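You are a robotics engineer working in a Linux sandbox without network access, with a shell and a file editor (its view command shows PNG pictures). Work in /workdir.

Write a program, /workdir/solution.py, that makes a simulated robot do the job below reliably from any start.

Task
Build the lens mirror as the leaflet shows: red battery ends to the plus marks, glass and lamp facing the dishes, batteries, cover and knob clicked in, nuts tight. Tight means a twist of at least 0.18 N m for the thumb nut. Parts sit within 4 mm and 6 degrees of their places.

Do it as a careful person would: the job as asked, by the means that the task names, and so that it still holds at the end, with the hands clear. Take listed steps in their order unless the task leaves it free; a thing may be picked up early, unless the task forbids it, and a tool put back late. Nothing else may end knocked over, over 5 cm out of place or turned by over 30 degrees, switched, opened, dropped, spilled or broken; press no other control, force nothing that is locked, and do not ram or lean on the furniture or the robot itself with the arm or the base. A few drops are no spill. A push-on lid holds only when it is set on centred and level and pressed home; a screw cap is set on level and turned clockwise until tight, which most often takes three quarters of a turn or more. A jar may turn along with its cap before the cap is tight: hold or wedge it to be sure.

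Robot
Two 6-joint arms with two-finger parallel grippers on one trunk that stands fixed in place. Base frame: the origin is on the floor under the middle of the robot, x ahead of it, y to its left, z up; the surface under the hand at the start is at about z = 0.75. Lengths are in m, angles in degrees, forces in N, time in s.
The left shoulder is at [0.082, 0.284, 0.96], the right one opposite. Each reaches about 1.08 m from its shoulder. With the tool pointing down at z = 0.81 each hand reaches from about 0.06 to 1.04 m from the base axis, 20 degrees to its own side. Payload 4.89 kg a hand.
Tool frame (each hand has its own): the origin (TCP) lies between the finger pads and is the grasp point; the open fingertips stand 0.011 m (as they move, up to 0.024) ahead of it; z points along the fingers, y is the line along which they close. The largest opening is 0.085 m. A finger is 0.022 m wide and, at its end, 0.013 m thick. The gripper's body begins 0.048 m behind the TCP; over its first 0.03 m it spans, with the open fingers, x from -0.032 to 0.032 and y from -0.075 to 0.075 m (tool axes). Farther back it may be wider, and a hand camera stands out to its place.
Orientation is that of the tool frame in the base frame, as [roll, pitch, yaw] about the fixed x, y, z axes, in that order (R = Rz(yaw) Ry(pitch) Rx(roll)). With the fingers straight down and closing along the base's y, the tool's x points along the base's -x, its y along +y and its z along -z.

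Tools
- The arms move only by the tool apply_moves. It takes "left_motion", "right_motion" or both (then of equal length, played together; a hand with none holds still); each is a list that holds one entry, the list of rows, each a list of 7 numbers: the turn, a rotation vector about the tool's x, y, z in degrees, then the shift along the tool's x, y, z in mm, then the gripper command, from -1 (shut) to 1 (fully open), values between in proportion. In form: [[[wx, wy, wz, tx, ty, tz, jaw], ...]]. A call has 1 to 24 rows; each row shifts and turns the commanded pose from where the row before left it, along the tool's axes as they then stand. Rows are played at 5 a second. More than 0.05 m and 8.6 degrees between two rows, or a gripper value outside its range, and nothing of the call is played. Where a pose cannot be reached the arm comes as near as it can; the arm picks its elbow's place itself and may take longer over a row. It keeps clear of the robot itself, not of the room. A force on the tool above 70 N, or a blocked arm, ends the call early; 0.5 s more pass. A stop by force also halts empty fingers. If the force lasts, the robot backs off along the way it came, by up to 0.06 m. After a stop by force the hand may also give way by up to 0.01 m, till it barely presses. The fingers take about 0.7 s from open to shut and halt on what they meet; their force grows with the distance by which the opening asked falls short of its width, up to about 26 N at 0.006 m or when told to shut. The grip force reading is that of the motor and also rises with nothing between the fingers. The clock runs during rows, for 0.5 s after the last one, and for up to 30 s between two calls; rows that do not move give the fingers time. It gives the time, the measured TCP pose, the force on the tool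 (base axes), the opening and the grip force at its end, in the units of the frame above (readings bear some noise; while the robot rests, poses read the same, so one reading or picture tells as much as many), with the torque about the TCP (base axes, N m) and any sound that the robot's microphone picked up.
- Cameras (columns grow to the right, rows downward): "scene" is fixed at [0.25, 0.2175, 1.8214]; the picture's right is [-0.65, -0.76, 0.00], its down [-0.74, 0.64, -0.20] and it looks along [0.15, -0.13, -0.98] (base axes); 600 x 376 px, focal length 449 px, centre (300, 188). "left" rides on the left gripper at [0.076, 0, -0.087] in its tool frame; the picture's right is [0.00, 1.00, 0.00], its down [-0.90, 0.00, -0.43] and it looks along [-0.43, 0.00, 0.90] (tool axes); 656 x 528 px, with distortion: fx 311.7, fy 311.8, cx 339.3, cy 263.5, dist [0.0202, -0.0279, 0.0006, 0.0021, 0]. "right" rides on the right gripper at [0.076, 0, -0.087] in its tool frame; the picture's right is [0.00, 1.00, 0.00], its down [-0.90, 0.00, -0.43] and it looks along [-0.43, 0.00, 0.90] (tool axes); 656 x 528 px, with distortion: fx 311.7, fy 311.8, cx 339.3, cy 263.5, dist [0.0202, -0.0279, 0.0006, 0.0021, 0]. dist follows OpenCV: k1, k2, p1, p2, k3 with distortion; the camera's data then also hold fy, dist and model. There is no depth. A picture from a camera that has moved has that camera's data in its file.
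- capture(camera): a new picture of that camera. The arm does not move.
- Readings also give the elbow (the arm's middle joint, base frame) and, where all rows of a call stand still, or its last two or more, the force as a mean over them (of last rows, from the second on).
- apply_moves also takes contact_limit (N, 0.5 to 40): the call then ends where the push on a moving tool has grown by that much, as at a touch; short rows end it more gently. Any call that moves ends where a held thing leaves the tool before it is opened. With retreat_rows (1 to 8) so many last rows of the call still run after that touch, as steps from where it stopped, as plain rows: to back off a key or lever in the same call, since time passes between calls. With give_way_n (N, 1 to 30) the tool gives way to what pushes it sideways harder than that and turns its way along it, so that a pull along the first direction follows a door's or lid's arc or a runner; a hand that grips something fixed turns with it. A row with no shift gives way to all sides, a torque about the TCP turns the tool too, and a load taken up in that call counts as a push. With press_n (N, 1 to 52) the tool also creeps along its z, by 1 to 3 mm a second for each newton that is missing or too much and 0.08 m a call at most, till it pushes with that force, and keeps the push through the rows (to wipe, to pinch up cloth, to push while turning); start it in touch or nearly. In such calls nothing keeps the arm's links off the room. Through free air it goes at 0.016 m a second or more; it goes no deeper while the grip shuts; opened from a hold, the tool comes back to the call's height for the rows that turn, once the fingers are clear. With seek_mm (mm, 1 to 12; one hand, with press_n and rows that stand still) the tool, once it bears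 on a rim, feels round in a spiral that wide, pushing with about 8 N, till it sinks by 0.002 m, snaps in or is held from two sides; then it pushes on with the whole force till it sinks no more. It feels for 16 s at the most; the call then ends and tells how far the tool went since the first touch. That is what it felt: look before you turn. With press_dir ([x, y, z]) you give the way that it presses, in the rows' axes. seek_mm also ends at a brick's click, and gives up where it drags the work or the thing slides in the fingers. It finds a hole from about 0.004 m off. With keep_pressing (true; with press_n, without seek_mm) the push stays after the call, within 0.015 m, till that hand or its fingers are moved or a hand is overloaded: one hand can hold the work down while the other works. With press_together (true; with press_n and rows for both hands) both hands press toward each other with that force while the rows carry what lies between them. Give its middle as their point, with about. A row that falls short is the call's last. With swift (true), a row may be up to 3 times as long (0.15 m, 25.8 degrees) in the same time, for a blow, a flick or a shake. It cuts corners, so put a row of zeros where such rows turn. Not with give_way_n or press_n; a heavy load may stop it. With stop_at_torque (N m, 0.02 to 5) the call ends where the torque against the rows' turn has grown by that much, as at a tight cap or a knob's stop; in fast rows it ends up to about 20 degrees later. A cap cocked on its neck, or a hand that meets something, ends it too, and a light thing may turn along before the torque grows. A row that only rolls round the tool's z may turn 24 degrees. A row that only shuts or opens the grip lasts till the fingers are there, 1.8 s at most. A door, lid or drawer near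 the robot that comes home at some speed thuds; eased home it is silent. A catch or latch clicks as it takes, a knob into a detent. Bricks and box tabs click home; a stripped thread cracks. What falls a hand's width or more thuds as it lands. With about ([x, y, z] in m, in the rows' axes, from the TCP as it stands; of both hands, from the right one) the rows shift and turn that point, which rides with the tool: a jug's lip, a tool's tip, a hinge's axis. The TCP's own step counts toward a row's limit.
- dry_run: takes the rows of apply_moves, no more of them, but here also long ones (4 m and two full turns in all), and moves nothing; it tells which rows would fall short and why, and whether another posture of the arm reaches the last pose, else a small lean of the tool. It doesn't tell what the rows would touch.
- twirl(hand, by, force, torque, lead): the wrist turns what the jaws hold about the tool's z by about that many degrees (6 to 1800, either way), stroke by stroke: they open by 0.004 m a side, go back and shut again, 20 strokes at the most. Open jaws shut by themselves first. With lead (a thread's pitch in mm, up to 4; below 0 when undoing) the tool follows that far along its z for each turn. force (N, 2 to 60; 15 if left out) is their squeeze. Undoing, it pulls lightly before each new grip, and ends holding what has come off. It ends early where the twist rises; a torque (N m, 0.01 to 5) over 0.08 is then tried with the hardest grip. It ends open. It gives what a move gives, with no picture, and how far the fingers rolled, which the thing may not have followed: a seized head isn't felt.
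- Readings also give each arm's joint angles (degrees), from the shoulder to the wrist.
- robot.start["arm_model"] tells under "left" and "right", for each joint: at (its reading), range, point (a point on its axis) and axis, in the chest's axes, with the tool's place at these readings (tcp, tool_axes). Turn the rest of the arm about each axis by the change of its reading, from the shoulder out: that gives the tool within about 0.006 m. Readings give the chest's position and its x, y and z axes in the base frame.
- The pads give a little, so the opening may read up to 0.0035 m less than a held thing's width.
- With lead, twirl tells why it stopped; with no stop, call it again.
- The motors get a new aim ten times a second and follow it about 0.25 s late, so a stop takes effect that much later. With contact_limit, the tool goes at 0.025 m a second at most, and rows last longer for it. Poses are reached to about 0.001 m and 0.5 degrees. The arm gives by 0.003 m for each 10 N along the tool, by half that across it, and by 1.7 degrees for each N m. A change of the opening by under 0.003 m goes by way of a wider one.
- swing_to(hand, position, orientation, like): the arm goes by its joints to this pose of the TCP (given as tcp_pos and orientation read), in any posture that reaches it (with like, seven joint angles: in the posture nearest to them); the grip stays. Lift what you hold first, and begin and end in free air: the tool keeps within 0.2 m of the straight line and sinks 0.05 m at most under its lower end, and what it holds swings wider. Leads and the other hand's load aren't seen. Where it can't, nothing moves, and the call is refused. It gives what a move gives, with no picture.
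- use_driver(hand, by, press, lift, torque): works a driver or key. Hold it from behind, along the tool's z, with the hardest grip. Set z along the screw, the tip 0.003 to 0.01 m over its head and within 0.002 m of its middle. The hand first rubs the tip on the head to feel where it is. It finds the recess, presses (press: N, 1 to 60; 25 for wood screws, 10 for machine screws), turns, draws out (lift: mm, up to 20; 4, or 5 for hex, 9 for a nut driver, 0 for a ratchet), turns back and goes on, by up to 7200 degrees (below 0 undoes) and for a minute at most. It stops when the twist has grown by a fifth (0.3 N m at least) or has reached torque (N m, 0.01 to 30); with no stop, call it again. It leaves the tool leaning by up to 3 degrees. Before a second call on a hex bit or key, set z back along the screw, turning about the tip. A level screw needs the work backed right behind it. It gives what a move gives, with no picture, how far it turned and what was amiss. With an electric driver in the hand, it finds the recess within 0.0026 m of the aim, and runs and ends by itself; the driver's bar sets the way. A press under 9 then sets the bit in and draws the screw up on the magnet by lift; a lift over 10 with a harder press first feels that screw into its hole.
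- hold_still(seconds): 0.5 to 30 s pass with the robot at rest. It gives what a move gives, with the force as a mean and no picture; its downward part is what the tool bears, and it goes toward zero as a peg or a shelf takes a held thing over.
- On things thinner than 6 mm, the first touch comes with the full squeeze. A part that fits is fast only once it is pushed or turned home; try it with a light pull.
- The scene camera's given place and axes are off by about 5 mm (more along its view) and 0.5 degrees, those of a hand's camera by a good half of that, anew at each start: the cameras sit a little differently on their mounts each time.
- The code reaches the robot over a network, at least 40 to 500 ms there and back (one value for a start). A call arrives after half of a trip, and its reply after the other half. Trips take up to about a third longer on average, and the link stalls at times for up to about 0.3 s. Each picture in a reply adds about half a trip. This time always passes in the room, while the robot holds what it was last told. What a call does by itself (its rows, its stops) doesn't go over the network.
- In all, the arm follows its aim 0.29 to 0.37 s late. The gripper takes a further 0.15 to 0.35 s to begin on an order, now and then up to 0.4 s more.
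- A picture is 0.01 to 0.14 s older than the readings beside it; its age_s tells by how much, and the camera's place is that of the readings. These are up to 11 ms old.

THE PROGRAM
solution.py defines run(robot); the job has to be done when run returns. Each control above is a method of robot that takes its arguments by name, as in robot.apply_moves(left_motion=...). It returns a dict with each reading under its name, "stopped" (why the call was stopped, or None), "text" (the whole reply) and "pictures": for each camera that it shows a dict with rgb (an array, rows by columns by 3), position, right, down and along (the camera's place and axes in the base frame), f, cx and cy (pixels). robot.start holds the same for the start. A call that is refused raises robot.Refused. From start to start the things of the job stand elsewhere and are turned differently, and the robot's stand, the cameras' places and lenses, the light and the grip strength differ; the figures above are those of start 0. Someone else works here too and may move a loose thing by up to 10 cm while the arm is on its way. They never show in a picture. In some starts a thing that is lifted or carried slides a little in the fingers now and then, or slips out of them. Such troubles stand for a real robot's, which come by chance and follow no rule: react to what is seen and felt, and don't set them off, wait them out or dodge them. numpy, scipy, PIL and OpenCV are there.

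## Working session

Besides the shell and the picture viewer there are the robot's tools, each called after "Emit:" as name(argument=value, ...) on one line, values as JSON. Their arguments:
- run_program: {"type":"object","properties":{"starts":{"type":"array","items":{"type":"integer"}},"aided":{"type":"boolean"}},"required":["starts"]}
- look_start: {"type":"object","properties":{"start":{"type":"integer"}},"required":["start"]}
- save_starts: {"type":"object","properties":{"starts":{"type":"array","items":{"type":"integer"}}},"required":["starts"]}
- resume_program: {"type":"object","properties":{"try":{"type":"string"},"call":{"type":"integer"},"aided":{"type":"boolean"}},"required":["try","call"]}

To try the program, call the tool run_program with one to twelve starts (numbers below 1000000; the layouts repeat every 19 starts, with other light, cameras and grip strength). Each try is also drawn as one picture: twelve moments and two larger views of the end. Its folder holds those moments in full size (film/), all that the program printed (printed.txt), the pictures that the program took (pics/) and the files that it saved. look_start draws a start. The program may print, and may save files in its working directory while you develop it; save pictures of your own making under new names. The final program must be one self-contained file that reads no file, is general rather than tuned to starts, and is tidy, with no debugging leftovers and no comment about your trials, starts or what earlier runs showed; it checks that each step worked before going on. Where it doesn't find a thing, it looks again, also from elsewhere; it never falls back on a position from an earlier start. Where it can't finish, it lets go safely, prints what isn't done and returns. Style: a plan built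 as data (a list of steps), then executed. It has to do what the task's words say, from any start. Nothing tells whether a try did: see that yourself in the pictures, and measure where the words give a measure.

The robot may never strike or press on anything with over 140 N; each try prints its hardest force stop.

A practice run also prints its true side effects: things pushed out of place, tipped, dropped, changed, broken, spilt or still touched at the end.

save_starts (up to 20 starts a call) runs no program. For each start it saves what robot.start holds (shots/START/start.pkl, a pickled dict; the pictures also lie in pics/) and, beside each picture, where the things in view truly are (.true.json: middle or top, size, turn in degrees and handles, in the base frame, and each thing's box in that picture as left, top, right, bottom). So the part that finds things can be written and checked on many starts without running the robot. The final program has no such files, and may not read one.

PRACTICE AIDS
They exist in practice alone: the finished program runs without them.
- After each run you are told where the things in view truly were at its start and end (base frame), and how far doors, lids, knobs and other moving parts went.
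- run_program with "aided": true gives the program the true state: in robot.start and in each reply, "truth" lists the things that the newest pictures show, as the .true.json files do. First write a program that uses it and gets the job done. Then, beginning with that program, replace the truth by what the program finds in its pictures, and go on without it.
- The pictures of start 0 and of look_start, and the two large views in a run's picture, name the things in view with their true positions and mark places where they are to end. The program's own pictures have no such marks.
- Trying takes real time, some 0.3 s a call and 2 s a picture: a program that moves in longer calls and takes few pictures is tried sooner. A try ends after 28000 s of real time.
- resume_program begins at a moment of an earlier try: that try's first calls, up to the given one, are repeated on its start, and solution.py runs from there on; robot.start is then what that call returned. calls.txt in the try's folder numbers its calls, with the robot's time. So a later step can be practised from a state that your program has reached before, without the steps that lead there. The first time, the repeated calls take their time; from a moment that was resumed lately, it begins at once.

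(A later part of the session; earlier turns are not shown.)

```bash
cd /workdir; cat src/d_search.py src/e_arm.py
```

```text
# ---------------------------------------------------------------------------------------------------------------
# Searching the pictures
# ---------------------------------------------------------------------------------------------------------------

CELL = 2 * MM
GRID = np.stack(np.meshgrid(np.arange(-0.22, 0.34, CELL), np.arange(-0.54, 0.56, CELL), indexing='ij'), -1)
GOOD_SHARE = 0.5


def overhead(views, blockers, height):
    """The views merged into one picture of the grid from above, at the given heights; gaps are filled from beside."""
    points = np.dstack([GRID, np.broadcast_to(height, GRID.shape[:2])])
    total, weights = np.zeros(points.shape), np.zeros(points.shape[:2])
    for view in views:
        pixels = view.project(points).astype(np.float32)
        seen = view.frames(points) * cv2.remap(view.mask(blockers), pixels, None, cv2.INTER_NEAREST)
        weight = seen * (view.eye[2] - height) ** 4 / ((points - view.eye) ** 2).sum(-1) ** 3
        total += weight[..., None] * cv2.remap(view.pixels, pixels, None, cv2.INTER_LINEAR) / view.white
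        weights += weight
    nearest = ndimage.distance_transform_edt(weights == 0, return_distances=False, return_indices=True)
    return (total / (weights[..., None] + 1e-12))[tuple(nearest)].astype(np.float32)


def likely_places(tones, shape, yaws, count):
    """The places where a shape (a picture in grid cells, about its middle) stands out on all its four sides."""
    middle = (len(shape) - 1) / 2
    rim = shape - cv2.erode(shape, np.ones((9, 9)))
    around = cv2.dilate(shape, np.ones((9, 9))) - cv2.dilate(shape, np.ones((3, 3)))
    rows, columns = (np.indices(shape.shape) - middle) / np.ptp(np.argwhere(shape), axis=0)[:, None, None]
    sides = rows > abs(columns), -rows > abs(columns), columns > abs(rows), -columns > abs(rows)
    kernels = [(rim * side / (rim * side).sum() - around * side / (around * side).sum()) for side in sides]
    responses = []
    for yaw in yaws:
        spin = cv2.getRotationMatrix2D((middle, middle), yaw, 1)
        contrasts = [cv2.filter2D(tones, -1, cv2.warpAffine(kernel, spin, shape.shape)) for kernel in kernels]
        responses.append(np.mean(np.tanh(np.array(contrasts) / 0.3) + 0.2 * np.tanh(contrasts), 0))
    best, turns = np.max(responses, 0), np.argmax(responses, 0)
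    peaks = np.argwhere((best == ndimage.maximum_filter(best, 11)) & (best > 0.3))
    return [shift(*GRID[row, column]) @ turn('z', yaws[turns[row, column]])
            for row, column in sorted(peaks, key=lambda peak: -best[tuple(peak)])[:count]]


def footprint(corners):
    """The outline of some corners, seen from above, as a picture in grid cells."""
    half = int(np.linalg.norm(corners[:, :2], axis=1).max() / CELL) + 7
    shape = np.zeros((2 * half + 1, 2 * half + 1), np.float32)
    return cv2.fillConvexPoly(shape, cv2.convexHull(np.round(corners[:, 1::-1] / CELL + half).astype(np.int32)), 1.0)


def find_foot(views):
    """The pose of the foot in the view that shows it best, from its blue and its green ring; None if none does."""
    ring = footprint(loop(circle(23), 0))
    ring -= cv2.erode(ring, np.ones((5, 5)))
    fits = []
    for view in views:
        picture = overhead([view], [], 0.0)
        blues, greens = (likely_places(3 * View.tone(picture, tone), ring, [0], 24) for tone in ('blue', 'teal'))
        for blue, green in itertools.product(blues, greens):
            if abs(distance(blue, green) - 96 * MM) < 10 * MM:
                across = (blue - green)[:3, 3]
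                rings = at((blue + green)[:3, 3] / 2, turned(np.arctan2(-across[0], across[1]) * UP))
                fits.append(fit(FOOT, rings @ place(42, 0, 0), [view], [], (10, 10, 3, 0, 0, 5), (6, 4, 3, 2)))
    best = max(fits, key=lambda found: found.score, default=None)
    return best.pose if best and best.share > 0.7 and best.matched.sum() > 100 else None


def best_views(kind, pose, views, blockers, count=5):
    """The views that show most of a part, and show it largest."""
    points = carry(pose, kind.skin[::max(1, len(kind.skin) // 30)])
    merits = [view.sees(points, blockers).mean() / np.linalg.norm(view.eye - points.mean(0)) for view in views]
    return [views[index] for index in np.argsort(merits)[::-1][:count] if merits[index] > 0.3 * max(merits)]


def tone_at(point, tone, views, blockers):
    """The mean tone of a point in the views that see it."""
    tones = [View.tone(view.colours(view.project(point[None, None])), tone)[0, 0]
             for view in views if view.sees(point[None], blockers, 0.0)[0]]
    return float(np.mean(tones)) if tones else 0.0


def best_fit(kind, guesses, views, blockers, doubt):
    """Fits a part that is roughly at one of some poses, or at one that looks like it."""
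    views = best_views(kind, guesses[0], views, blockers)
    if not views:
        return None
    roughs = [fit(kind, guess, views, blockers, doubt, (8, 5, 4, 3)) for guess in guesses]
    roughs = sorted(roughs, key=lambda found: -found.share)[:1 + len(roughs) // 5]
    if roughs[0].share < 0.4 * GOOD_SHARE:
        return None
    fits = [fit(kind, kind.upright(rough.pose @ way), views, blockers, doubt, (4, 2.5, 1.5))
            for rough in roughs for way in kind.lookalikes]

    def merit(found):
        points = [carry(found.pose, np.array(point) * MM) for point in kind.tell[1:]]
        sunk = kind.corners(found.pose)[:, 2].min() < TABLE_TOP - 8 * MM
        return found.share - sunk + max((tone_at(point, kind.tell[0], views, blockers) for point in points), default=0)

    return max(fits, key=merit)


def ways_to_lie(kind, spot):
    """The poses in which a part may lie at a spot: level, or tipped over the edge of the board or the foot."""
    points = carry(spot, kind.skin)
    heights = ground(points)
    tips = [np.eye(4)]
    if np.ptp(heights):
        downhill = unit(((heights.mean() - heights) @ (points - points.mean(0))) * (1, 1, 0))
        slope = np.arctan2(np.ptp(heights), np.ptp(points @ downhill))
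        tips += [turned(np.cross(UP, downhill) * min(slope * gain, 0.7)) for gain in (1.3, 2.5)]
    poses = [at(spot[:3, 3], tip @ spot) for tip in tips]
    return [raised(pose, np.percentile(heights - carry(pose, kind.skin)[:, 2], 97)) for pose in poses]


def rests(kind, pose, solids):
    """Whether a part at this pose lies on the ground or on one of some solids, and not in the air or in the table."""
    points = carry(pose, kind.skin)
    heights = points[:, 2] - ground(points)
    touches = heights.min() < 5 * MM or len(clearances(points, np.zeros(len(points)), solids, 3 * MM))
    return touches and np.percentile(heights, 20) > -6 * MM


def likely_spots(kind, views, blockers, count):
    """The places on the ground where something has the shape and the tone of a kind of part."""
    solid, tone = kind.body[0]
    height = (solid.low[2] + solid.high[2]) / 2 - kind.corners()[:, 2].min()
    picture, shape = overhead(views, blockers, ground(GRID) + height), footprint(solid.corners)
    yaws = [0] if kind.twins is SPINS else range(0, 180, 6)
    return likely_places(View.tone(picture, tone), shape, yaws, count)


def likely_rods(kind, views, blockers):
    """For each long thing of a part's tone, lying or leaning, the poses that the part might have there.

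    Such a thing is made of the points in space that have the tone in the views that see them. Only its ends may show.
    """
    solid, tone = kind.body[0]
    heights = np.arange(TABLE_TOP + CELL, 0.17, 3 * CELL)
    points = np.stack(np.meshgrid(GRID[::3, 0, 0], GRID[0, ::3, 1], heights, indexing='ij'), -1)
    votes = np.zeros(points.shape[:3])
    for view in views:
        verdicts = np.where(View.tone(view.pixels / view.white, tone) > 0.3, 1, -1.5) * view.mask(blockers)
        inside = view.frames(points)
        votes[inside] += verdicts[tuple(np.round(view.project(points[inside])).astype(int).T[::-1])]
    labels, _ = ndimage.label(votes >= 2, np.ones((3, 3, 3)))
    length, lengthwise = (solid.high - solid.low).max(), np.eye(4) if kind.righted else turn('z', 90)
    blobs = [points[labels == label] for label in np.flatnonzero(np.bincount(labels.ravel()) > 10)[1:]]
    stumps = [blob for blob in blobs if np.linalg.norm(np.ptp(blob, axis=0)) < 0.6 * length]
    joined = [np.r_[a, b] for a, b in itertools.combinations(stumps, 2)
              if 0.6 * length < np.linalg.norm(a.mean(0) - b.mean(0)) < length]
    for rod in [blob for blob in blobs if len(blob) > 60] + joined[:4]:
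        along = np.linalg.svd(rod - rod.mean(0), full_matrices=False)[2][0]
        across = unit(np.cross(UP + 1e-3, along))
        ends = np.percentile((rod - rod.mean(0)) @ along, [1, 99])
        if 0.6 * length < np.ptp(ends) < 1.5 * length:
            frame = with_axes(rod.mean(0), [along, across, np.cross(along, across)])
            yield [frame @ shift(middle) @ turn('x', roll) @ lengthwise
                   for middle in (ends.mean(), ends[0] + length / 2, ends[1] - length / 2)
                   for roll in ((0, 30, -30) if kind.righted else (0, 30, -30, 60, -60, 90))]


def edge_layers(views, blockers, step, top):
    """For each cell of the space over the table (by z, x and y): how the edges run on which the views show it.

    That is a matrix M, flattened, such that t M t is 1 for a direction t along the edges and -1 for one across them.
    """
    low, high = np.r_[TABLE_TOP, GRID[0, 0]], np.r_[top, GRID[-1, -1]]
    points = np.stack(np.meshgrid(*map(np.arange, low, high, [step] * 3), indexing='ij'), -1)[..., [1, 2, 0]]
    total, weights = np.zeros((*points.shape[:3], 9), np.float32), np.ones((*points.shape[:3], 1), np.float32)
    for view in views:
        picture, mask = cv2.GaussianBlur(np.log(view.pixels / view.white + 0.1), (0, 0), 1), view.mask(blockers)
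        doubled = ((np.gradient(picture, axis=1) + 1j * np.gradient(picture, axis=0)) ** 2).sum(-1)
        doubled = ndimage.gaussian_filter(mask * doubled / (np.abs(doubled) + 4e-4), 2.5)
        inside = view.frames(points)
        pixels = tuple(np.round(view.project(points[inside])).astype(int).T[::-1])
        axes = view.pose[:3, 0] - 1j * view.pose[:3, 1]
        total[inside] -= np.outer(doubled[pixels], np.outer(axes, axes)).real
        weights[inside] += mask[pixels][:, None]
    return total / weights


def likely_discs(kind, views, blockers):
    """For the places where a ring of the mirror's size runs along edges, the poses that the mirror might have there."""
    step, radius, reach = 5 * MM, 57, 12
    layers = np.pad(edge_layers(views, blockers, step, 0.14), ((0, 0), (reach, reach), (reach, reach), (0, 0)))
    rings = [place(0, 0, under + 6 + radius * np.sin(np.radians(tilt)), yaw) @ turn('x', tilt)
             for tilt in ((70, 80, 90) if kind is MIRROR else range(0, 51, 10)) for under in (-33, -28, -12, 0)
             for yaw in np.linspace(0, 360, 1 + int(36 * np.sin(np.radians(tilt))), endpoint=False)]
    rows, columns = np.array(layers.shape[1:3]) - 2 * reach
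    best, choice = np.zeros((rows, columns)), np.zeros((rows, columns), int)
    for index, ring in enumerate(rings):
        rim = loop(circle(radius, sides=32), 0, ring) - TABLE_TOP * UP
        cells, ways = np.round(rim / step).astype(int) + (reach, reach, 0), unit(np.gradient(rim, axis=0))
        score = sum(layers[z, x:x + rows, y:y + columns] @ np.outer(way, way).ravel().astype(np.float32)
                    for (x, y, z), way in zip(cells, ways))
        choice[score > best], best = index, np.maximum(best, score)
    peaks = map(tuple, np.argwhere(best == ndimage.maximum_filter(best, 5)))
    stances = [np.eye(4)]
    if kind is MIRROR:
        stances = [turn('z', roll) @ turn('x', -90) @ turn('z', 90) for roll in (0, 20, -20, 40, -40)]
    for peak in sorted(peaks, key=lambda peak: -best[peak])[:6]:
        ring = shift(*GRID[0, 0] + step * np.array(peak)) @ rings[choice[peak]]
        yield [raised(ring @ place(0, 0, back) @ stance, up * MM)
               for stance in stances for back in (0, 6, -6) for up in (0, -5)]


def likely_poses(kind, views, blockers, count):
    """For each place at which a part of a kind may be, the poses that it might have there."""
    if kind in (BAR, FALLEN_POST):
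        yield from likely_rods(kind, views, blockers)
    if kind.proper is MIRROR:
        yield from likely_discs(kind, views, blockers)
    if not kind.proper.racks:
        yield from (ways_to_lie(kind, spot) for spot in likely_spots(kind, views, blockers, count + 8))


def find_parts(kind, views, blockers, count, places):
    """The fits that may be parts of a kind, of which `count` are sought: in some places, or wherever they lie."""
    solids, fits = blockers + FOOT_SOLIDS, []
    in_places = (best_fit(kind, [pose], views, solids, (4, 4, 3, 3, 3, 3)) for pose in places)
    anywhere = (best_fit(kind, poses, views, solids, (5, 5, 4, 15, 15, 8))
                for poses in likely_poses(kind, views, blockers, count))
    for found in itertools.chain(in_places, (found for found in anywhere if found and rests(kind, found.pose, solids))):
        if found and found.share > GOOD_SHARE and np.count_nonzero(found.matched > 10) > 1:
            fits.append(found)
        if kind.proper is MIRROR and any(found.share > 0.62 for found in fits):
            break
    return fits


def print_points(views):
    """Points in space of the fine print and other details that two of the views have in common."""
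    features = []
    for view in views:
        marks, looks = cv2.SIFT_create(1200).detectAndCompute(cv2.cvtColor(view.pixels, cv2.COLOR_RGB2GRAY), view.mask([]))
        if len(marks) > 10:
            features.append((view.eye, view.rays([mark.pt for mark in marks]), looks))
    points = [np.zeros((0, 3))]
    for (eye, rays, looks), (other_eye, other_rays, other_looks) in itertools.combinations(features, 2):
        pairs = [(best.queryIdx, best.trainIdx) for best, second in cv2.BFMatcher().knnMatch(looks, other_looks, 2)
                 if best.distance < 0.85 * second.distance]
        first, second = np.array(pairs, int).reshape(-1, 2).T
        normals = np.cross(rays[first], other_rays[second])
        sines = np.linalg.norm(normals, axis=1) + 1e-9
        lengths = (np.cross(other_eye - eye, other_rays[second]) * normals).sum(1) / sines ** 2
        meet = (np.abs(normals @ (other_eye - eye)) / sines < 2 * MM) & (sines > 0.15) & (lengths > 0.05)
        points.append((eye + lengths[:, None] * rays[first])[meet])
    return np.vstack(points)


def find_leaflet(views):
    """The leaflet that stands behind the board, leaning back, as a solid; None if it is not to be made out."""
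    points = print_points(views)
    points = points[(points[:, 0] > 0.15) & (points[:, 2] > TABLE_TOP + 15 * MM) & (points[:, 2] < 0.28)]
    points = np.unique(np.round(points / (2 * MM)), axis=0) * 2 * MM
    frames = [turn('z', yaw) @ turn('y', lean) for yaw in range(-40, 41) for lean in range(18, 35, 2)]
    depths = np.array([frame[:3, 0] for frame in frames]) @ points.T
    bins = np.arange(0, 0.8, 2 * MM)
    votes = ndimage.uniform_filter1d(np.array([np.histogram(row, bins)[0] for row in depths], float), 3) * 3
    if votes.max() < 15:
        return None
    best, depth = np.unravel_index(votes.argmax(), votes.shape)
    frame = frames[best] @ shift(bins[depth] + MM)
    local = carry(inverse(frame), points) / MM
    left, right = np.percentile(local[np.abs(local[:, 0]) < 4, 1], [2, 98])
    unseen = max(420 - (right - left), 30)
    low, high = ((z - frame[2, 3]) / frame[2, 2] / MM for z in (TABLE_TOP, 0.245))
    return box(-4, 15, left - unseen, right + unseen, low, high, frame)


# ---------------------------------------------------------------------------------------------------------------
# The arms
# ---------------------------------------------------------------------------------------------------------------

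MOST_ROWS = 24


class Trouble(Exception):
    """Something did not go as it should; the step has to be begun anew."""


class Missing(Trouble):
    """A part is nowhere to be found."""


class OutOfReach(Trouble):
    """An arm could not follow its rows."""


def eased(start, goal, spin=None, bend=0.0):
    """The rows' poses for a move through free air (see sweep) that eases in and out."""
    spin = heading(goal @ inverse(start)) if spin is None else spin
    way = np.hypot(distance(start, goal), 4 * np.linalg.norm(bend))
    length = max(way / (45 * MM), (abs(spin) + apart(turn('z', spin) @ start, goal)) / 8)
    count = int(np.ceil(length - 0.002)) + (2 if length > 0.25 else 0)
    paces = np.minimum(np.minimum(np.arange(count) + 1, count - np.arange(count)), 3)
    return sweep(start, goal, np.cumsum(paces) / paces.sum(), spin, bend)


class Links:
    """An arm's chain of joints, from the robot's own model of it. Poses are in the base frame."""

    def __init__(self, start, side):
        model = start['arm_model'][side]
        self.live = np.ptp(model['range'], axis=1) > 0
        self.rest, self.limits, self.points, self.axes = (np.array(model[key], float)[self.live]
                                                          for key in ('at', 'range', 'point', 'axis'))
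        self.chest = with_axes(start['chest position'], start['chest axes'])
        self.tool = with_axes(model['tcp'], model['tool_axes'])

    def chain(self, joints):
        """The tool's pose, and each joint's point and axis."""
        pose, points, axes = self.chest, [], []
        for point, axis, angle in zip(self.points, self.axes, np.radians(joints - self.rest)):
            points.append(carry(pose, point))
            axes.append(pose[:3, :3] @ axis)
            spin = turned(axis * angle)
            pose = pose @ at(point - spin[:3, :3] @ point, spin)
        return pose @ self.tool, np.array(points), np.array(axes)

    def solve(self, goal, joints, anyhow=True):
        """The joint angles for a pose, near the given ones; None where it is out of reach.

        anyhow: whether it is a goal that the arm may get to by any way. A goal keeps further from the joints' ends
        than a pose on the way, so that there is always a way back from it.
        """
        low, high = (self.limits + np.array([1, -1]) * (5 if anyhow else 3)).T
        for _ in range(16):
            tool, points, axes = self.chain(joints)
            error = np.r_[(goal - tool)[:3, 3], turn_vector(goal @ inverse(tool))]
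            if np.abs(error).max() < 2 * MM:
                if anyhow:
                    joints = np.r_[joints[:-1], (joints[-1] + 180) % 360 - 180]
                return joints if ((joints > low) & (joints < high)).all() else None
            slopes = np.c_[np.cross(axes, tool[:3, 3] - points), axes]
            step = np.degrees(np.linalg.solve(slopes @ slopes.T + 1e-4 * np.eye(6), slopes @ error))
            joints = joints + step / max(1.0, np.abs(step[:-1]).max() / 25)
        return None

    def forearm(self, joints):
        """Points along the forearm and the wrist."""
        tool, points, _ = self.chain(joints)
        line = np.vstack([points[2:5], carry(tool, np.array([0, 0, -0.24]))])
        return np.vstack([np.linspace(a, b, 5) for a, b in zip(line, line[1:])])


class Arm:
    """An arm with its hand and camera. Its poses are in the foot's frame, as far as that is known."""

    def __init__(self, robot, side):
        self.robot, self.side = robot, side
        self.outward = 1 if side == 'left' else -1
        self.links = Links(robot.start, side)
        self.frame, self.camera_error = np.eye(4), np.eye(4)
        self.offset, self.shots = np.zeros(3), []
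        self.sounds = ''
        self.read(robot.start)
        self.opening = WIDEST
        self.mount = inverse(self.pose) @ camera_pose(robot.start['pictures'][side])

    @property
    def pose(self):
        return self.frame @ self.reading

    @property
    def home(self):
        """Where the hand waits, out of the other one's way."""
        return self.frame @ shift(0.42, 0.56 * self.outward, 1.1) @ POINTING_DOWN

    def read(self, reply):
        angles = Rotation.from_euler('xyz', reply[f'{self.side}_orientation'], degrees=True)
        self.reading = at(reply[f'{self.side}_tcp_pos'] + self.offset, turned(angles.as_rotvec()))
        self.joints = np.array(reply[f'{self.side}_joint angles'], float)[self.links.live]
        self.gap, self.torque = reply[f'{self.side}_finger_gap'], np.array(reply[f'{self.side}_ft_torque'])
        self.sounds += ''.join(line for line in reply['text'].splitlines() if line.startswith('heard'))
        return reply

    def joints_for(self, pose, joints=None):
        """The joint angles for a pose: on the way from the given ones, or else by any way."""
        return self.links.solve(inverse(self.frame) @ pose, self.joints if joints is None else joints, joints is None)

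    def ask(self, control, **arguments):
        try:
            return getattr(self.robot, control)(**arguments)
        except self.robot.Refused as refusal:
            raise Trouble(f'{control} was refused: {refusal}') from refusal

    def capture(self):
        view = View(self.ask('capture', camera=self.side)['pictures'][self.side], self.mount, self.gap)
        self.shots.append((self.reading, view.tool))
        return view.place(self.frame, self.camera_error)

    def align(self):
        """Makes the pose readings agree with the camera's places, by an offset of the readings and one of the mount."""
        slopes = np.vstack([np.c_[reading[:3, :3], np.eye(3)] for reading, _ in self.shots] + [0.1 * np.eye(6)])
        misses = np.concatenate([(tool - reading)[:3, 3] for reading, tool in self.shots] + [np.zeros(6)])
        on_tool, self.offset = np.linalg.lstsq(slopes, misses, rcond=None)[0].reshape(2, 3)
        self.mount, self.reading = shift(*on_tool) @ self.mount, shift(*self.offset) @ self.reading

    def motion(self, start, poses):
        """The argument that takes the tool from a start through some poses, a row for each."""
        jaw = float(np.clip(2 * self.opening / WIDEST - 1, -1, 1))
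        changes = [inverse(a) @ b for a, b in zip([start] + poses, poses)]
        rows = [[*np.degrees(turn_vector(change)).tolist(), *(change[:3, 3] / MM).tolist(), jaw] for change in changes]
        return {f'{self.side}_motion': [rows]}

    def can_follow(self, poses):
        """Asks the robot whether the tool could go through some poses."""
        picks = np.unique(np.linspace(0, len(poses) - 1, MOST_ROWS).round().astype(int))
        reply = self.ask('dry_run', **self.motion(self.pose, [poses[pick] for pick in picks]))
        return 'fall short' not in reply['text']

    def play(self, poses, **options):
        """Takes the tool through some poses. Returns why it was stopped or fell short, or None."""
        start = self.pose
        for first in range(0, len(poses), MOST_ROWS):
            batch = poses[first:first + MOST_ROWS]
            reply = self.read(self.ask('apply_moves', **self.motion(start, batch), **options))
            if 'out of reach' in reply['text']:
                raise OutOfReach(f'the {self.side} hand did not reach its aim')
            if reply['stopped']:
                return reply['stopped']
            start = batch[-1]
        return None

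    def glide(self, poses, rest=0):
        """Goes through free air, and then rests for some rows."""
        stopped = self.play(poses + (poses[-1:] or [self.pose]) * rest)
        if stopped:
            raise Trouble(f'the {self.side} hand was stopped on its way ({stopped})')

    def go_to(self, goal, rest=0):
        self.glide(eased(self.pose, goal), rest)

    def settle(self, goal):
        """Goes to a goal close by, and corrects until it stands there well."""
        self.go_to(goal, rest=2)
        for _ in range(3):
            if distance(self.pose, goal) < 0.4 * MM and apart(self.pose, goal) < 0.3:
                break
            self.glide(sweep(self.pose, goal, [0.65]), rest=2)

    def feel(self, goal, force, pace):
        """Goes straight towards a goal, by `pace` a row, until it touches something. Returns whether it did."""
        count = int(np.ceil(distance(self.pose, goal) / pace)) + 1
        return bool(self.play(sweep(self.pose, goal, np.arange(1, count + 1) / count), contact_limit=force))

    def lower(self, depth, force, pace):
        return self.feel(raised(self.pose, -depth), force, pace)

    def press(self, force, **options):
        """Pushes straight down with a force."""
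        self.play([self.pose] * 6, press_n=force, press_dir=(-self.pose[2, :3]).tolist(), **options)

    def rise(self, height):
        """Goes straight up. Returns whether something held it back."""
        return self.feel(raised(self.pose, height), 12, 5 * MM)

    def twirl(self, degrees, pitch, torque):
        """Turns a nut clockwise, stroke by stroke. Returns how far the fingers rolled, and why they stopped."""
        reply = self.read(self.ask('twirl', hand=self.side, by=degrees, lead=pitch / MM, torque=torque))
        self.opening = self.gap
        return reply['fingers rolled'], reply['stopped']

    def wring(self, degrees, torque):
        """Turns the hand clockwise, a little at a time, until it feels a twist. Returns the greatest twist it felt."""
        readings, most = [0.0, 0.0], 0.0
        for _ in range(degrees // 3):
            self.glide([self.pose @ turn('z', 3)], rest=2)
            readings.append(self.torque[2])
            most = max(most, np.mean(readings[-3:]))
            if most >= torque:
                break
        return most

    def set_opening(self, opening):
        if opening != self.opening:
            self.opening = opening
            self.play([self.pose])
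```

```bash
cd /workdir; cat src/f_bench.py
```

```text
# ---------------------------------------------------------------------------------------------------------------
# What stands where, and where the hands have room
# ---------------------------------------------------------------------------------------------------------------

COMFORT = 12 * MM
APPROACH = 45 * MM
NUDGE = 30 * MM
NO_LOAD = np.zeros((0, 3))


@dataclass(eq=False)
class Part:
    kind: Kind
    pose: np.ndarray
    built: bool = False

    def solids(self):
        return self.kind.solids(self.pose)

    def middle(self):
        corners = self.kind.corners(self.pose)
        return (corners.min(0) + corners.max(0)) / 2

    def touches(self, solids, margin):
        points = carry(self.pose, self.kind.skin)
        return len(clearances(points, np.zeros(len(points)), solids, margin)) > 0

    def overlaps(self, other):
        points = carry(self.pose, 0.7 * self.kind.skin + 0.3 * self.kind.skin.mean(0))
        return any((solid.clearance(points) < 0).any() for solid in other.solids())


@dataclass
class Grasp:
    """How an arm takes a part: `hold` is the tool's pose in the part's frame, `opening` that on the way down."""
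    arm: Arm
    part: Part
    grip: Grip
    hold: np.ndarray
    opening: float

    @property
    def let_go(self):
        """The opening that frees the part."""
        return (self.grip.width + 5) * MM

    @property
    def load(self):
        """Points on the held part, in the tool frame."""
        return carry(inverse(self.hold), self.part.kind.skin)

    def firm(self):
        """Whether the shut fingers stand as far apart as they do on the part."""
        return -3.5 * MM < self.arm.gap - self.grip.width * MM < 2.5 * MM


def cheapest_first(options):
    """Sorts pairs of (costs, option) by the sum of the costs, working these out only as far as it has to.

    An option with an infinite cost is left out.
    """
    heap = [(0.0, index, iter(costs), option) for index, (costs, option) in enumerate(options)]
    while heap:
        total, index, costs, option = heapq.heappop(heap)
        cost = next(costs, None)
        if cost is None:
            yield option
        elif np.isfinite(cost):
            heapq.heappush(heap, (total + cost, index, costs, option))


class Bench:
    """The parts and whatever else is in the way, in the foot's frame.

    astray: for each kind of which a part has been lost from sight, that part as it was last.
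    seats: for the kind that is being built in, the seats that are still empty.
    failures: the hands and poses with which a part could not be taken.
    """

    def __init__(self):
        self.parts, self.leaflet, self.failures = [], [], []
        self.astray, self.seats = {}, {}

    def loose(self, kind):
        return [part for part in self.parts if part.kind.proper is kind and not part.built]

    def lose(self, part):
        self.parts.remove(part)
        self.astray[part.kind.proper] = part

    def places(self, kind, but=None):
        """The empty racks of a kind; if such a part is astray, also where it stood and the empty seats near there."""
        places, lost = list(kind.racks), self.astray.get(kind)
        if lost:
            places += [seat for seat in self.seats.get(kind, ()) if np.linalg.norm((seat - lost.pose)[:2, 3]) < 60 * MM]
            places += [lost.pose] if lost.kind.racks else []
        taken = [part.pose for part in self.parts if part.kind is kind and part is not but]
        return [pose for pose in places if all(distance(pose, other) > 10 * MM for other in taken)]

    def blockers(self, but=None):
        """What may hide a part from a camera, the foot aside."""
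        others = [solid for part in self.parts if part is not but for solid in part.solids()]
        return BOARD_FITTINGS + self.leaflet + others

    def obstacles(self, but=None):
        """All that a hand has to keep clear of, with the places where a part that is astray may stand.

        Beside the parts stand other people's things, which it stays above.
        """
        maybe = [solid for kind in self.astray for pose in self.places(kind) for solid in kind.solids(pose)]
        sides = []
        for side in (1, -1):
            edge = max([445] + [side * part.middle()[1] / MM + 70 for part in self.parts])
            sides += [box(-250, 400, side * (edge - 25), side * 900, -40, -22),
                      box(-250, 400, side * edge, side * 900, -40, 100)]
        return self.blockers(but) + FOOT_SOLIDS + [TABLE, BOARD, KNOB_SHAFT] + maybe + sides

    @staticmethod
    def gaps(arm, tool, joints, opening, obstacles, load=NO_LOAD):
        """How near the hand, its load (points in the tool frame) and the forearm come to the obstacles."""
        points, radii = hand_balls(round(opening, 3))
        forearm = carry(arm.frame, arm.links.forearm(joints))
        points, radii = carry(tool, np.r_[points, load]), np.r_[radii, np.zeros(len(load))]
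        return np.r_[clearances(points, radii, obstacles, COMFORT),
                     clearances(forearm, np.full(len(forearm), LINK_RADIUS), obstacles, COMFORT)]

    def burden(self, arm, tool, opening, obstacles, load=NO_LOAD):
        """How cramped, far out or far round a pose is for an arm; infinite if it is out of reach or touches something."""
        joints = arm.joints_for(tool)
        gaps = self.gaps(arm, tool, joints, opening, obstacles, load) if joints is not None else np.zeros(1)
        if (gaps < 1 * MM).any():
            return np.inf
        failures = sum(side == arm.side and distance(tool, failed) < 0.06 and apart(tool, failed) < 25
                       for side, failed in self.failures)
        stretch = max((60 - joints[2]) / 25, (joints[2] - 145) / 15, 0) ** 2
        return (4 * (1 - gaps / COMFORT) ** 3).sum() + stretch + abs(joints[-1] - arm.joints[-1]) / 400 + 3 * failures

    def grasps(self, arms, parts, seats=()):
        """The ways to take one of some parts, the best first: such that it can be set into one of the seats, if any."""
        obstacles = {part: self.obstacles(part) for part in parts}
        known = {}

        def burden(grasp, tool, opening):
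            key = grasp.arm, grasp.part, opening, (np.round(tool, 4) + 0.0).tobytes()
            if key not in known:
                known[key] = self.burden(grasp.arm, tool, opening, obstacles[grasp.part])
            return known[key]

        def costs(grasp, awkwardness):
            yield awkwardness + max(-5 * grasp.arm.outward * grasp.part.middle()[1], 0.0)
            for height, weight in ((0.0, 1.0), (APPROACH / 2, 0.1), (APPROACH, 0.1)):
                yield weight * burden(grasp, grasp.part.pose @ raised(grasp.hold, height), grasp.opening)
            if seats:
                yield min(burden(grasp, seat @ grasp.hold, grasp.let_go) for seat in seats)

        options = [(Grasp(arm, part, grip, hold, (grip.width + spare) * MM), awkwardness + narrowness)
                   for part in parts for grip, hold, awkwardness in holds(part.kind) if grip.builds or not seats
                   for arm in arms for spare, narrowness in ((12, 0.0), (6, 1.0))]
        return cheapest_first((costs(*option), option[0]) for option in options)

    def good_seats(self, grasp, seats, release=0.0):
        """Those of some seats over which the fingers can let go of the held part, the best first."""
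        obstacles = self.obstacles(grasp.part)
        return cheapest_first(([self.burden(grasp.arm, raised(seat, release) @ grasp.hold, grasp.let_go, obstacles)], seat)
                              for seat in seats)

    def room(self, part, pose):
        """How far a part at a pose would be from others, and the hand over it from tall ones; less if far from the middle."""
        points = np.r_[carry(pose, part.kind.skin[::3]), [pose[:3, 3] + 0.09 * UP]]
        gaps = clearances(points, np.r_[np.zeros(len(points) - 1), 0.06], self.blockers(part) + FOOT_SOLIDS, 0.03)
        return gaps.min(initial=0.03) - 0.05 * abs(pose[0, 3])

    @staticmethod
    def goes_in_rack(part, righting):
        """A fallen post does not, as long as nobody knows on which side its groove is."""
        return part.kind is FLAT_MIRROR if righting else bool(part.kind.racks)

    def free_spots(self, part, righting=False):
        """The poses in which a part can be set down, as it lies or righted: in a rack, or where the board is roomiest.

        The mirror is righted by one of its tabs, which has to be well up for the hand to clear the table.
        """
        kind, stance = part.kind.righted if righting else (part.kind, np.eye(4))
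        spins = SPINS[::3] if kind.proper.twins is SPINS else EITHER_WAY
        if self.goes_in_rack(part, righting):
            return [rack @ spin @ turn('x', roll) @ stance for rack in self.places(kind, but=part)
                    for spin in spins for roll in ((35, -35) if righting else (0,))]
        spots = [place(x, y, 0, yaw) @ raised(stance, BOARD_TOP - kind.corners()[:, 2].min())
                 for x in range(-80, 101, 20) for y in range(-280, 281, 20) for yaw in (0, 90)]
        others = self.blockers(part) + FOOT_SOLIDS
        spots = [spot for spot in spots if (ground(part.kind.corners(spot)) == BOARD_TOP).all()
                 and distance(spot, part.pose) > 30 * MM and not Part(part.kind, spot).touches(others, 4 * MM)]
        spots.sort(key=lambda spot: 0.04 * distance(spot, part.pose) - self.room(part, spot))
        return [at(spot[:3, 3], spin @ spot) for spot in spots[:30:3] for spin in spins]

    def handy_spots(self, arms, part):
        """The free spots for a held part; for one that has fallen over, those from which it could then be righted."""
        spots = self.free_spots(part)
        if not part.kind.righted:
            return spots
        aims, rest = self.free_spots(part, righting=True)[::3], copy.copy(self)
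        rest.parts = [other for other in self.parts if other is not part]
        handy = (spot for spot in spots if any(rest.grasps(arms, [Part(part.kind, spot)], aims)))
        return list(itertools.islice(handy, 10)) or spots

    def pushes(self, part):
        """The ways to push a part just under its top: (the fingertips' place behind it, x ahead; how little it helps).

        A long part that is pushed off its middle swings about its other end. One that stands on edge falls over.
        """
        skin = carry(part.pose, part.kind.skin)
        for way, share, depth in itertools.product(SPINS[::2], (0, 0.3, -0.3), (6 * MM, 3 * MM)):
            local = carry(inverse(way), skin)
            side = share * np.ptp(local[:, 1])
            ahead = local[np.abs(local[:, 1] - local[:, 1].mean() - side) < 15 * MM]
            height = ahead[:, 2].max() - depth
            tips = way @ shift(ahead[ahead[:, 2] > height, 0].min() - 17 * MM, local[:, 1].mean() + side, height)
            pivot = tips @ shift(y=-2 * side)
            move = turned(-UP * NUDGE / (2 * side)) if abs(side) > 25 * MM else shift(NUDGE)
            after = pivot @ move @ inverse(pivot) @ part.pose
            jams = Part(part.kind, after).touches(self.blockers(part) + FOOT_SOLIDS, -4 * MM)
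            topples = abs(way[:3, 0] @ part.pose[:3, 2])
            yield tips, 15 + 5 * jams + abs(share) - 200 * depth - 150 * self.room(part, after) - 6 * topples

    def nudges(self, arms, part):
        """The ways to push a part to where it has more room, the best first: (arm, first pose, last pose)."""
        obstacles, options = self.obstacles(part), []

        def costs(arm, tools, cost):
            yield cost - 2 * arm.outward * part.middle()[1]
            yield from (self.burden(arm, tool, 0.0, obstacles) for tool in tools)

        for (tips, cost), spin, lean, arm in itertools.product(self.pushes(part), SPINS[::6], (0, 30, -30), arms):
            tool = spin @ turn('y', lean) @ POINTING_DOWN @ shift(np.sign(lean) * 11 * MM, 0, -tip_reach(0.0))
            tools = tips @ tool, tips @ shift(NUDGE) @ tool
            options.append((costs(arm, tools, cost + abs(lean) / 30), (arm, *tools)))
        return cheapest_first(options)

    def hoists(self, grasp, goal):
        """The poses near a high goal in which the held part is still low over the bench, the best first."""
        obstacles = self.obstacles(grasp.part)
        low = raised(goal, 13 * MM - carry(goal, grasp.load)[:, 2].min())

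        def costs(tool):
            yield 20 * distance(tool, low) + 3 * distance(tool, grasp.arm.pose) + 10 * max(low[0, 3] - tool[0, 3], 0)
            yield 5 * self.burden(grasp.arm, tool, grasp.grip.width * MM, obstacles, grasp.load)

        tools = [shift(*reach * spin[:2, 0]) @ low for reach in np.arange(0.06, 0.2, 0.02) for spin in SPINS[::2]]
        return cheapest_first((costs(tool), tool) for tool in tools)

    def routes(self, arm, goal, grasp=None):
        """The clear ways to a goal (up, across and down) as the poses of their rows, the lowest first.

        A held part is carried round tall things where it can be, so that it would not fall far.
        """
        start = arm.pose
        obstacles = self.obstacles(grasp and grasp.part)
        load = grasp.load if grasp else NO_LOAD
        gap = grasp.grip.width * MM if grasp else arm.opening

        def passes(tools, joints, margin):
            """The joint angles at the last of some poses; None if one of them is out of reach or cramped."""
            for tool in tools:
                joints = arm.joints_for(tool, joints)
                if joints is None or (self.gaps(arm, tool, joints, gap, obstacles, load) < margin).any():
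                    return None
            return joints

        lowest = np.r_[load, [[0, 0, tip_reach(gap)]]]
        hanging = max(-carry(at(0.0, tool), lowest)[:, 2].min() for tool in (start, goal))
        floor = max(min(start[2, 3], goal[2, 3]), hanging + (12 if grasp else 35) * MM)
        turning = heading(goal @ inverse(start))
        tilt = apart(turn('z', turning) @ start, goal)
        aside = np.cross(UP, unit((goal - start)[:3, 3] * (1, 1, 0)))
        bends = [width * MM * aside for width in ((0, 50, -50, 100, -100, 150, -150) if grasp else (0,))]
        for height in floor + np.arange(0, 0.36, 0.02):
            first, last = (raised(tool, max(height - tool[2, 3], 0.0)) for tool in (start, goal))
            for spin, bend in itertools.product((turning, turning - np.copysign(360, turning)), bends):
                count = int(max((distance(first, last) + np.linalg.norm(bend)) / (15 * MM), (abs(spin) + tilt) / 8)) + 2
                joints = passes(sweep(first, last, np.linspace(0, 1, count), spin, bend), arm.joints, 9 * MM)
                down = sweep(last, goal, np.linspace(0, 1, int(distance(last, goal) / (20 * MM)) + 1, endpoint=False))
                if joints is not None and passes(down, joints, 0.0) is not None:
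                    yield eased(start, first) + eased(first, last, spin, bend) + eased(last, goal)
                    break

    def viewpoints(self, arm, points, others, avoid):
        """The poses from which an arm's camera sees some points past others, from a side not yet used; the best first."""
        obstacles = self.obstacles()
        middle = (points.min(0) + points.max(0)) / 2
        near = 0.17 + 0.7 * np.linalg.norm(np.ptp(points, axis=0))

        def costs(camera, awkwardness):
            yield awkwardness + 5 * sum(max(0.0, 1 - angle_between(camera[:3, 2], view.pose[:3, 2]) / 35) for view in avoid)
            yield 5 * np.any([solid.hides(camera[:3, 3], points) for solid in others + [TABLE]], 0).mean()
            yield 5 * self.burden(arm, raised(camera @ inverse(arm.mount), -10 * MM), WIDEST, obstacles)

        options = []
        for yaw, pitch, extra in itertools.product(range(0, 360, 30), (0, 20), (0.0, 0.06, 0.12)):
            camera = turn('z', yaw) @ turn('y', pitch) @ POINTING_DOWN @ arm.mount
            camera = at(middle - (near + extra) * camera[:3, 2], camera)
            options.append((costs(camera, 8 * extra + pitch / 60), camera @ inverse(arm.mount)))
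        return cheapest_first(options)
```

```bash
cd /workdir; sed -n 1,360p src/g_build.py
```

```text
# ---------------------------------------------------------------------------------------------------------------
# Getting about, and looking
# ---------------------------------------------------------------------------------------------------------------

KIT = {POST: 2, MIRROR: 1, BAR: 1, BLUE_DISH: 1, GREEN_DISH: 1, BATTERY: 3, KNOB: 1, NUT: 2, COVER: 1}
FALLEN = {POST: FALLEN_POST, MIRROR: FLAT_MIRROR, NUT: NUT_ON_RIM}
FOOT_HEIGHT = 0.75 - TABLE_TOP

# Where the left camera stands (mm) and how its hand is turned (yaw, pitch); the right one mirrors it.
# The first looks are in the base frame, the others in the foot's.
FIRST_LOOKS = [((400, 280, 1230), 0, 12), ((520, 120, 1250), 0, 20), ((380, 100, 1250), 0, 0)]
SURVEY_LOOKS = [((-100, 360, 317), 0, 0), ((170, 360, 317), 0, 25), ((170, 130, 317), 0, 25), ((-100, 130, 317), 0, 0)]
CALIBRATION_LOOKS = [((-120, -44, 215), 20, -5), ((-25, 95, 260), -75, 5), ((75, 65, 260), -140, 5),
                     ((55, -32, 250), -30, 40)]
SEARCH_SPOTS = [np.array([x, y, 0.0]) * MM for y in (0, 170, 340, -170, -340) for x in (180, 30, -120)]


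class Scout:
    """Moves the hands through free air, and keeps track of what stands on the bench."""

    def __init__(self, robot):
        self.arms = [Arm(robot, side) for side in ('left', 'right')]
        self.bench = Bench()
        self.grasp = None

    def travel(self, arm, goal, beyond=None, rest=4):
        """Takes a hand to a goal by a clear way, if there is one from which it could go on to a pose beyond.

        Returns whether it did.
        """
        for other in self.arms:
            if other is not arm and distance(other.pose, other.home) > 0.02:
                self.park(other)
        onward = [goal] if beyond is None else eased(goal, raised(beyond, -8 * MM))
        with contextlib.suppress(OutOfReach):
            for poses in itertools.islice(self.bench.routes(arm, goal, self.grasp), 0, 6, 2):
                if arm.can_follow(poses + onward):
                    arm.glide(poses, rest)
                    return True
        return False

    def park(self, arm):
        for _ in range(4):
            with contextlib.suppress(OutOfReach):
                for poses in self.bench.routes(arm, arm.home):
                    if arm.can_follow(poses + [arm.home]):
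                        return arm.glide(poses)
            if arm.pose[2, 3] < arm.home[2, 3]:
                arm.rise(30 * MM)
        raise Trouble(f'the {arm.side} hand has no clear way back')

    def look_from(self, arm, tools):
        """A list with the picture from the first of some poses that the arm can get to, or with none."""
        for tool in itertools.islice(tools, 12):
            if self.travel(arm, tool, rest=0 if arm.opening < WIDEST else 4):
                arm.set_opening(WIDEST)
                return [arm.capture()]
        return []

    def look_round(self, arm, looks, frame=np.eye(4)):
        """Pictures from those of some camera places that the arm can get to, or near to."""
        views, obstacles = [], self.bench.obstacles()

        def roomy(tool):
            return np.isfinite(self.bench.burden(arm, tool, WIDEST, obstacles))

        for (x, y, z), yaw, pitch in looks:
            camera = turn('z', arm.outward * yaw) @ turn('y', pitch) @ POINTING_DOWN @ arm.mount
            tool = frame @ at(np.array([x, arm.outward * y, z]) * MM, camera) @ inverse(arm.mount)
            tools = (shift(ahead, 0, height) @ tool for ahead in (0.0, 0.05) for height in (0.0, 0.04, 0.08))
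            views += self.look_from(arm, filter(roomy, tools))
        return views

    def look_at(self, arms, points, but=(), count=2):
        """Pictures of some points from different sides, by the first of some arms that has room to take them."""
        others = [solid for part in self.bench.parts if part not in but for solid in part.solids()]
        views = []
        for arm in arms:
            for _ in range(count - len(views)):
                views += self.look_from(arm, self.bench.viewpoints(arm, points, others + self.bench.leaflet, views))
        return views

    def look_about(self, spot):
        """Pictures of the ground round a spot."""
        points = np.array([*spot[:2], ground(spot)]) + np.array([[-50, -50, 0], [0, 0, 10], [50, 50, 0]]) * MM
        return self.look_at(sorted(self.arms, key=lambda arm: -arm.outward * spot[1]), points, count=3)

    def calibrate_on(self, arm, views):
        """Calibrates an arm on its views. If the foot then misses their edges, it is found anew for a second try."""
        arm.align()
        blockers, foot = self.bench.blockers(), np.eye(4)
        for _ in range(2):
            arm.frame, arm.camera_error = calibrate(inverse(foot) @ arm.frame, views, blockers)
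            for view in views:
                view.place(arm.frame, arm.camera_error)
            if fit(FOOT, np.eye(4), views, blockers, np.zeros(6), (1.5,)).share > 0.7:
                return
            foot = find_foot(views)
            if foot is None:
                break
        raise Trouble(f'the {arm.side} camera does not make out the foot')

    def get_bearings(self):
        """Finds the foot, calibrates both cameras on it, and finds the leaflet and the parts."""
        base = shift(-0.47, 0, -FOOT_HEIGHT)
        for arm in self.arms:
            arm.frame = base
            arm.go_to(raised(arm.pose, max(0.0, 1.12 - arm.reading[2, 3])))
        views = {arm: [] for arm in self.arms}
        for look in FIRST_LOOKS:
            for arm in self.arms[::-1]:
                views[arm] += self.look_round(arm, [look], base)
            foot = find_foot(sum(views.values(), []))
            if foot is not None:
                break
        else:
            raise Trouble('the foot is not to be seen')
        self.bench.parts = [Part(kind, rack) for kind in KIT for rack in kind.racks]
        for arm in self.arms:
            arm.frame = inverse(foot) @ base
        overview = []
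        for arm in self.arms:
            views[arm] += self.look_round(arm, SURVEY_LOOKS)
            overview += views[arm]
            views[arm] += self.look_round(arm, CALIBRATION_LOOKS)
            self.calibrate_on(arm, views[arm])
        self.bench.parts, self.bench.leaflet = [], [find_leaflet(overview) or LEAFLET_AT_NEAREST]
        self.take_stock(sum(views.values(), []))

    def refit(self, part, views, doubt, reaches=(6, 3, 2, 1.5), pivot=None, drop=0):
        """Fits a part anew, beginning from its pose or some mm under it."""
        if part.kind is MIRROR and len(views) == 1:
            # A hand over the mirror sees it edge on, and so does not see how it is turned about its own axis.
            doubt = (*doubt[:3], 0, *doubt[4:])
        blockers = self.bench.blockers(part) + FOOT_SOLIDS
        return fit(part.kind, raised(part.pose, -drop * MM), views, blockers, doubt, reaches, pivot)

    def take_stock(self, views):
        """Corrects the loose parts by some pictures, strikes out those that are gone, and searches for missing ones."""
        bench = self.bench
        for part in [part for part in bench.parts if not part.built]:
            found = self.refit(part, views, (2, 2, 1, 2, 2, 2), (4, 2.5, 1.5))
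            if np.count_nonzero(found.seen > 30) > 1:
                if found.share > 0.7:
                    part.pose = found.pose
                elif found.share < 0.25:
                    bench.lose(part)
        for kind in KIT if views else ():
            self.search_for(kind, views)

    def search_for(self, kind, views):
        """Adds the missing parts of a kind that some pictures show. One that has gone astray may have fallen over."""
        bench = self.bench
        known = [part for part in bench.parts if part.kind.proper is kind]
        stances = [kind] + ([FALLEN[kind]] if kind in FALLEN and kind in bench.astray else [])
        finds = [(found.score * (1.5 if stance is kind else 1), Part(stance, found.pose))
                 for stance in stances if len(known) < KIT[kind]
                 for found in find_parts(stance, views, bench.blockers(), KIT[kind] - len(known), bench.places(stance))]
        for _, part in sorted(finds, key=lambda find: -find[0]):
            if len(known) < KIT[kind] and not any(map(part.overlaps, known)):
                # A nut that seems to have sunk into the ground by the height of its collar lies on its head.
                if part.kind is NUT and part.pose[2, 3] < ground(part.pose[:3, 3]) + 4.8 * MM:
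                    part.kind = NUT_ON_HEAD
                known.append(part)
                bench.parts.append(part)
                bench.astray.pop(kind, None)

    def searches(self, kind):
        """Sets of new pictures in which a part may show: where one last was, from high up, and spot by spot."""
        if kind in self.bench.astray:
            yield self.look_about(self.bench.astray[kind].middle())
        yield [view for arm in self.arms for view in self.look_round(arm, SURVEY_LOOKS)]
        yield from map(self.look_about, SEARCH_SPOTS)

    def locate(self, kind):
        """The loose parts of a kind. They are looked for if one has gone astray, or if none is known."""
        if kind in self.bench.astray or not self.bench.loose(kind):
            for views in self.searches(kind):
                self.take_stock(views)
                if kind not in self.bench.astray and self.bench.loose(kind):
                    break
        self.bench.astray.pop(kind, None)
        if not self.bench.loose(kind):
            raise Missing(f'no {kind.name} is to be seen')
        return self.bench.loose(kind)

    def look_closely(self, arm, parts, count):
        points = np.vstack([carry(part.pose, part.kind.skin[::9]) for part in parts])
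        views = self.look_at(sorted(self.arms, key=lambda other: other is not arm), points, parts, count)
        if not views:
            raise Trouble('the hands have no room to look')
        return views

    def inspect(self, arm, parts):
        """Looks at parts from two sides and fits them anew. Returns those that are not to be made out."""
        views, unclear = self.look_closely(arm, parts, 2), []
        for part in parts:
            doubt = (0.3, 0.3, 2, 2, 2, 2) if part.kind is POST else (2, 2, 2, 2, 2, 2)
            found = likeliest([self.refit(part, views, doubt, drop=drop) for drop in (0, 6, -6)])
            if found.share > 0.4:
                part.pose = found.pose
            else:
                unclear.append(part)
        return unclear


# ---------------------------------------------------------------------------------------------------------------
# Taking, carrying and putting down
# ---------------------------------------------------------------------------------------------------------------

class Handler(Scout):
    """Handles one part at a time: that of `grasp`."""

    def approach(self, parts, seats):
        """Brings a hand over one of some parts. Returns the grasp, and whether it can put it into one of the seats."""
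        for aims in (seats, ()):
            tried = []
            for grasp in self.bench.grasps(self.arms, parts, aims):
                arm, goal = grasp.arm, grasp.part.pose @ grasp.hold
                if not any(side == arm.side and distance(goal, other) < 0.03 and apart(goal, other) < 10
                           for side, other in tried):
                    tried.append((arm.side, goal))
                    arm.set_opening(grasp.opening)
                    if self.travel(arm, grasp.part.pose @ raised(grasp.hold, APPROACH), goal):
                        return grasp, bool(aims)
        self.nudge(parts[0])
        raise Trouble(f'the fingers had no room at the {parts[0].kind.name}')

    def nudge(self, part):
        """Gently pushes a part that the fingers cannot get round, if it is still there. It then has to be found again."""
        gone = self.inspect(self.arms[int(part.middle()[1] < 0)], [part])
        for arm, first, last in () if gone else itertools.islice(self.bench.nudges(self.arms, part), 0, 60, 5):
            arm.set_opening(0.0)
            if self.travel(arm, raised(first, 30 * MM), first):
                self.bench.failures.append((arm.side, first))
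                if not arm.feel(first, 4, 3 * MM):
                    arm.feel(last, 6, 2 * MM)
                arm.rise(APPROACH)
                break
        self.bench.lose(part)

    def pick_up(self, grasp):
        """With the hand over a part: sees that it still lies there, grips it and lifts it."""
        arm, part = grasp.arm, grasp.part
        found = self.refit(part, [arm.capture()], (2, 2, 1, 3, 3, 3))
        if found.share < 0.45 or distance(found.pose, part.pose) > 4 * MM:
            self.bench.lose(part)
            raise Trouble(f'the {part.kind.name} is no longer where it was')
        part.pose = found.pose
        goal = part.pose @ grasp.hold
        try:
            arm.settle(part.pose @ raised(grasp.hold, APPROACH - 5 * MM))
            if arm.feel(goal, 6, 4 * MM) and distance(arm.pose, goal) > 3 * MM:
                raise Trouble(f'the fingers met something on their way to the {part.kind.name}')
            arm.settle(goal)
            miss = (inverse(goal) @ arm.pose)[:3, 3]
            grasp.hold = grasp.hold @ shift(miss[0], 0, miss[2])
            arm.set_opening(0.0)
            if not grasp.firm() or arm.rise(30 * MM) or not grasp.firm():
                raise Trouble(f'the {part.kind.name} did not come up with the fingers')
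        except Trouble:
            self.bench.failures.append((arm.side, goal))
            self.bench.lose(part)
            arm.set_opening(grasp.opening)
            arm.rise(APPROACH)
            raise
        self.grasp = grasp

    def fetch(self, kind, seats):
        """Takes a part so that it can go into one of some seats; where that cannot be, it is first laid elsewhere.

        A part that has fallen over is righted first, and one that has fallen on the foot is taken before others.
        """
        for _ in range(7):
            parts = self.locate(kind)
            fallen = [part for part in parts if part.kind.righted]
            on_foot = [part for part in parts if (ground(part.kind.corners(part.pose)) > BOARD_TOP).any()]
            aims = self.bench.free_spots(fallen[0], righting=True) if fallen else seats
            grasp, suits = self.approach(fallen[:1] or on_foot or parts, aims)
            self.pick_up(grasp)
            if not suits:
                self.lay_aside()
            elif fallen:
                self.stand_up()
            else:
                return
        raise Trouble(f'the {kind.name} cannot be held as it has to be')

    def check_held(self):
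        if not self.grasp.firm():
            raise Trouble(f'the {self.grasp.part.kind.name} slipped from the fingers')

    def measure_hold(self):
        """Takes a picture to see how the part sits in the fingers, and where the foot is."""
        self.check_held()
        arm, part = self.grasp.arm, self.grasp.part
        view = arm.capture()
        part.pose = view.tool @ inverse(self.grasp.hold)
        closing = view.tool[:3, 1]
        level = unit(np.cross(closing, UP))
        pads = with_axes(carry(view.tool, (tip_reach(arm.gap) - 8 * MM) * UP), [level, closing, np.cross(level, closing)])
        still = self.refit(part, [view], (1.5, 0.3, 0.5, 0.4, 1.5, 0.7), (4, 2.5, 1.5), pads)
        overlap = (part.kind.corners(part.pose)[:, 2].max() - pads[2, 3]) / MM + 8
        slid = [self.refit(part, [view], (2.5, 0.3, 6, 0.4, 12, 0.7), (12, 8, 5, 3, 2, 1.5), pads, drop)
                for drop in np.arange(0, min(overlap - 4, 37), 6)]
        found = likeliest([still] + slid)
        if found.share < 0.35:
            raise Trouble(f'the {part.kind.name} is not to be made out in the fingers')
        part.pose = found.pose
        self.grasp.hold = inverse(part.pose) @ view.tool
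        foot = fit(FOOT, np.eye(4), [view], self.bench.blockers(), (0.7, 0.7, 0.1, 0, 0, 0.3), (4, 2.5, 1.5))
        if foot.share > 0.7 and foot.matched.sum() > 80:
            arm.frame = inverse(foot.pose) @ arm.frame

    def keep_low(self, goal):
        """Carries the held part to beside a high goal before it is raised, so that it would not fall far on the way."""
        arm = self.grasp.arm
        if carry(goal, self.grasp.load)[:, 2].min() > 80 * MM > carry(arm.pose, self.grasp.load)[:, 2].min():
            any(self.travel(arm, tool, rest=0) for tool in itertools.islice(self.bench.hoists(self.grasp, goal), 3))

    def carry_over(self, seats, height, release):
        """Carries the held part to a height over the best of some seats. Returns that seat."""
        grasp = self.grasp
        for seat in itertools.islice(self.bench.good_seats(grasp, seats, release), 12):
            goal = raised(seat, height) @ grasp.hold
            self.keep_low(goal)
            if self.travel(grasp.arm, goal, raised(seat, release) @ grasp.hold):
                self.measure_hold()
                return seat
        raise Trouble(f'the {grasp.part.kind.name} sits awkwardly in the fingers')

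    def line_up(self, seat, height):
        """Holds the part exactly at a height over a seat, as it is seen to sit in the fingers."""
        grasp = self.grasp
        for _ in range(4):
            aimed = grasp.hold
            grasp.arm.settle(raised(seat, height) @ aimed)
            self.measure_hold()
            if distance(inverse(aimed), inverse(grasp.hold)) < 1 * MM:
                return grasp.arm.settle(raised(seat, height) @ grasp.hold)
        raise Trouble(f'the {grasp.part.kind.name} does not keep still in the fingers')

    def hold_over(self, seats, height, release=0.0):
        """Carries the held part to a height over the best of some seats, lined up with it. Returns that seat."""
        seat = self.carry_over(seats, height + 15 * MM, release)
        if next(self.bench.good_seats(self.grasp, [seat], release), None) is None:
            seat = self.carry_over(seats, height + 15 * MM, release)
        self.line_up(seat, height)
        return seat

    def height_over(self, seat):
        return (self.grasp.arm.pose @ inverse(self.grasp.hold) - seat)[2, 3]

    def let_go(self, spare=0.0):
        """Opens the fingers, with some room to spare, and draws them clear of the part. Returns the part."""
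        grasp, self.grasp = self.grasp, None
        arm, part = grasp.arm, grasp.part
        part.pose = arm.pose @ inverse(grasp.hold)
        arm.set_opening(grasp.let_go + spare)
        one_finger_under = abs(arm.pose[2, 1]) > 0.4
```

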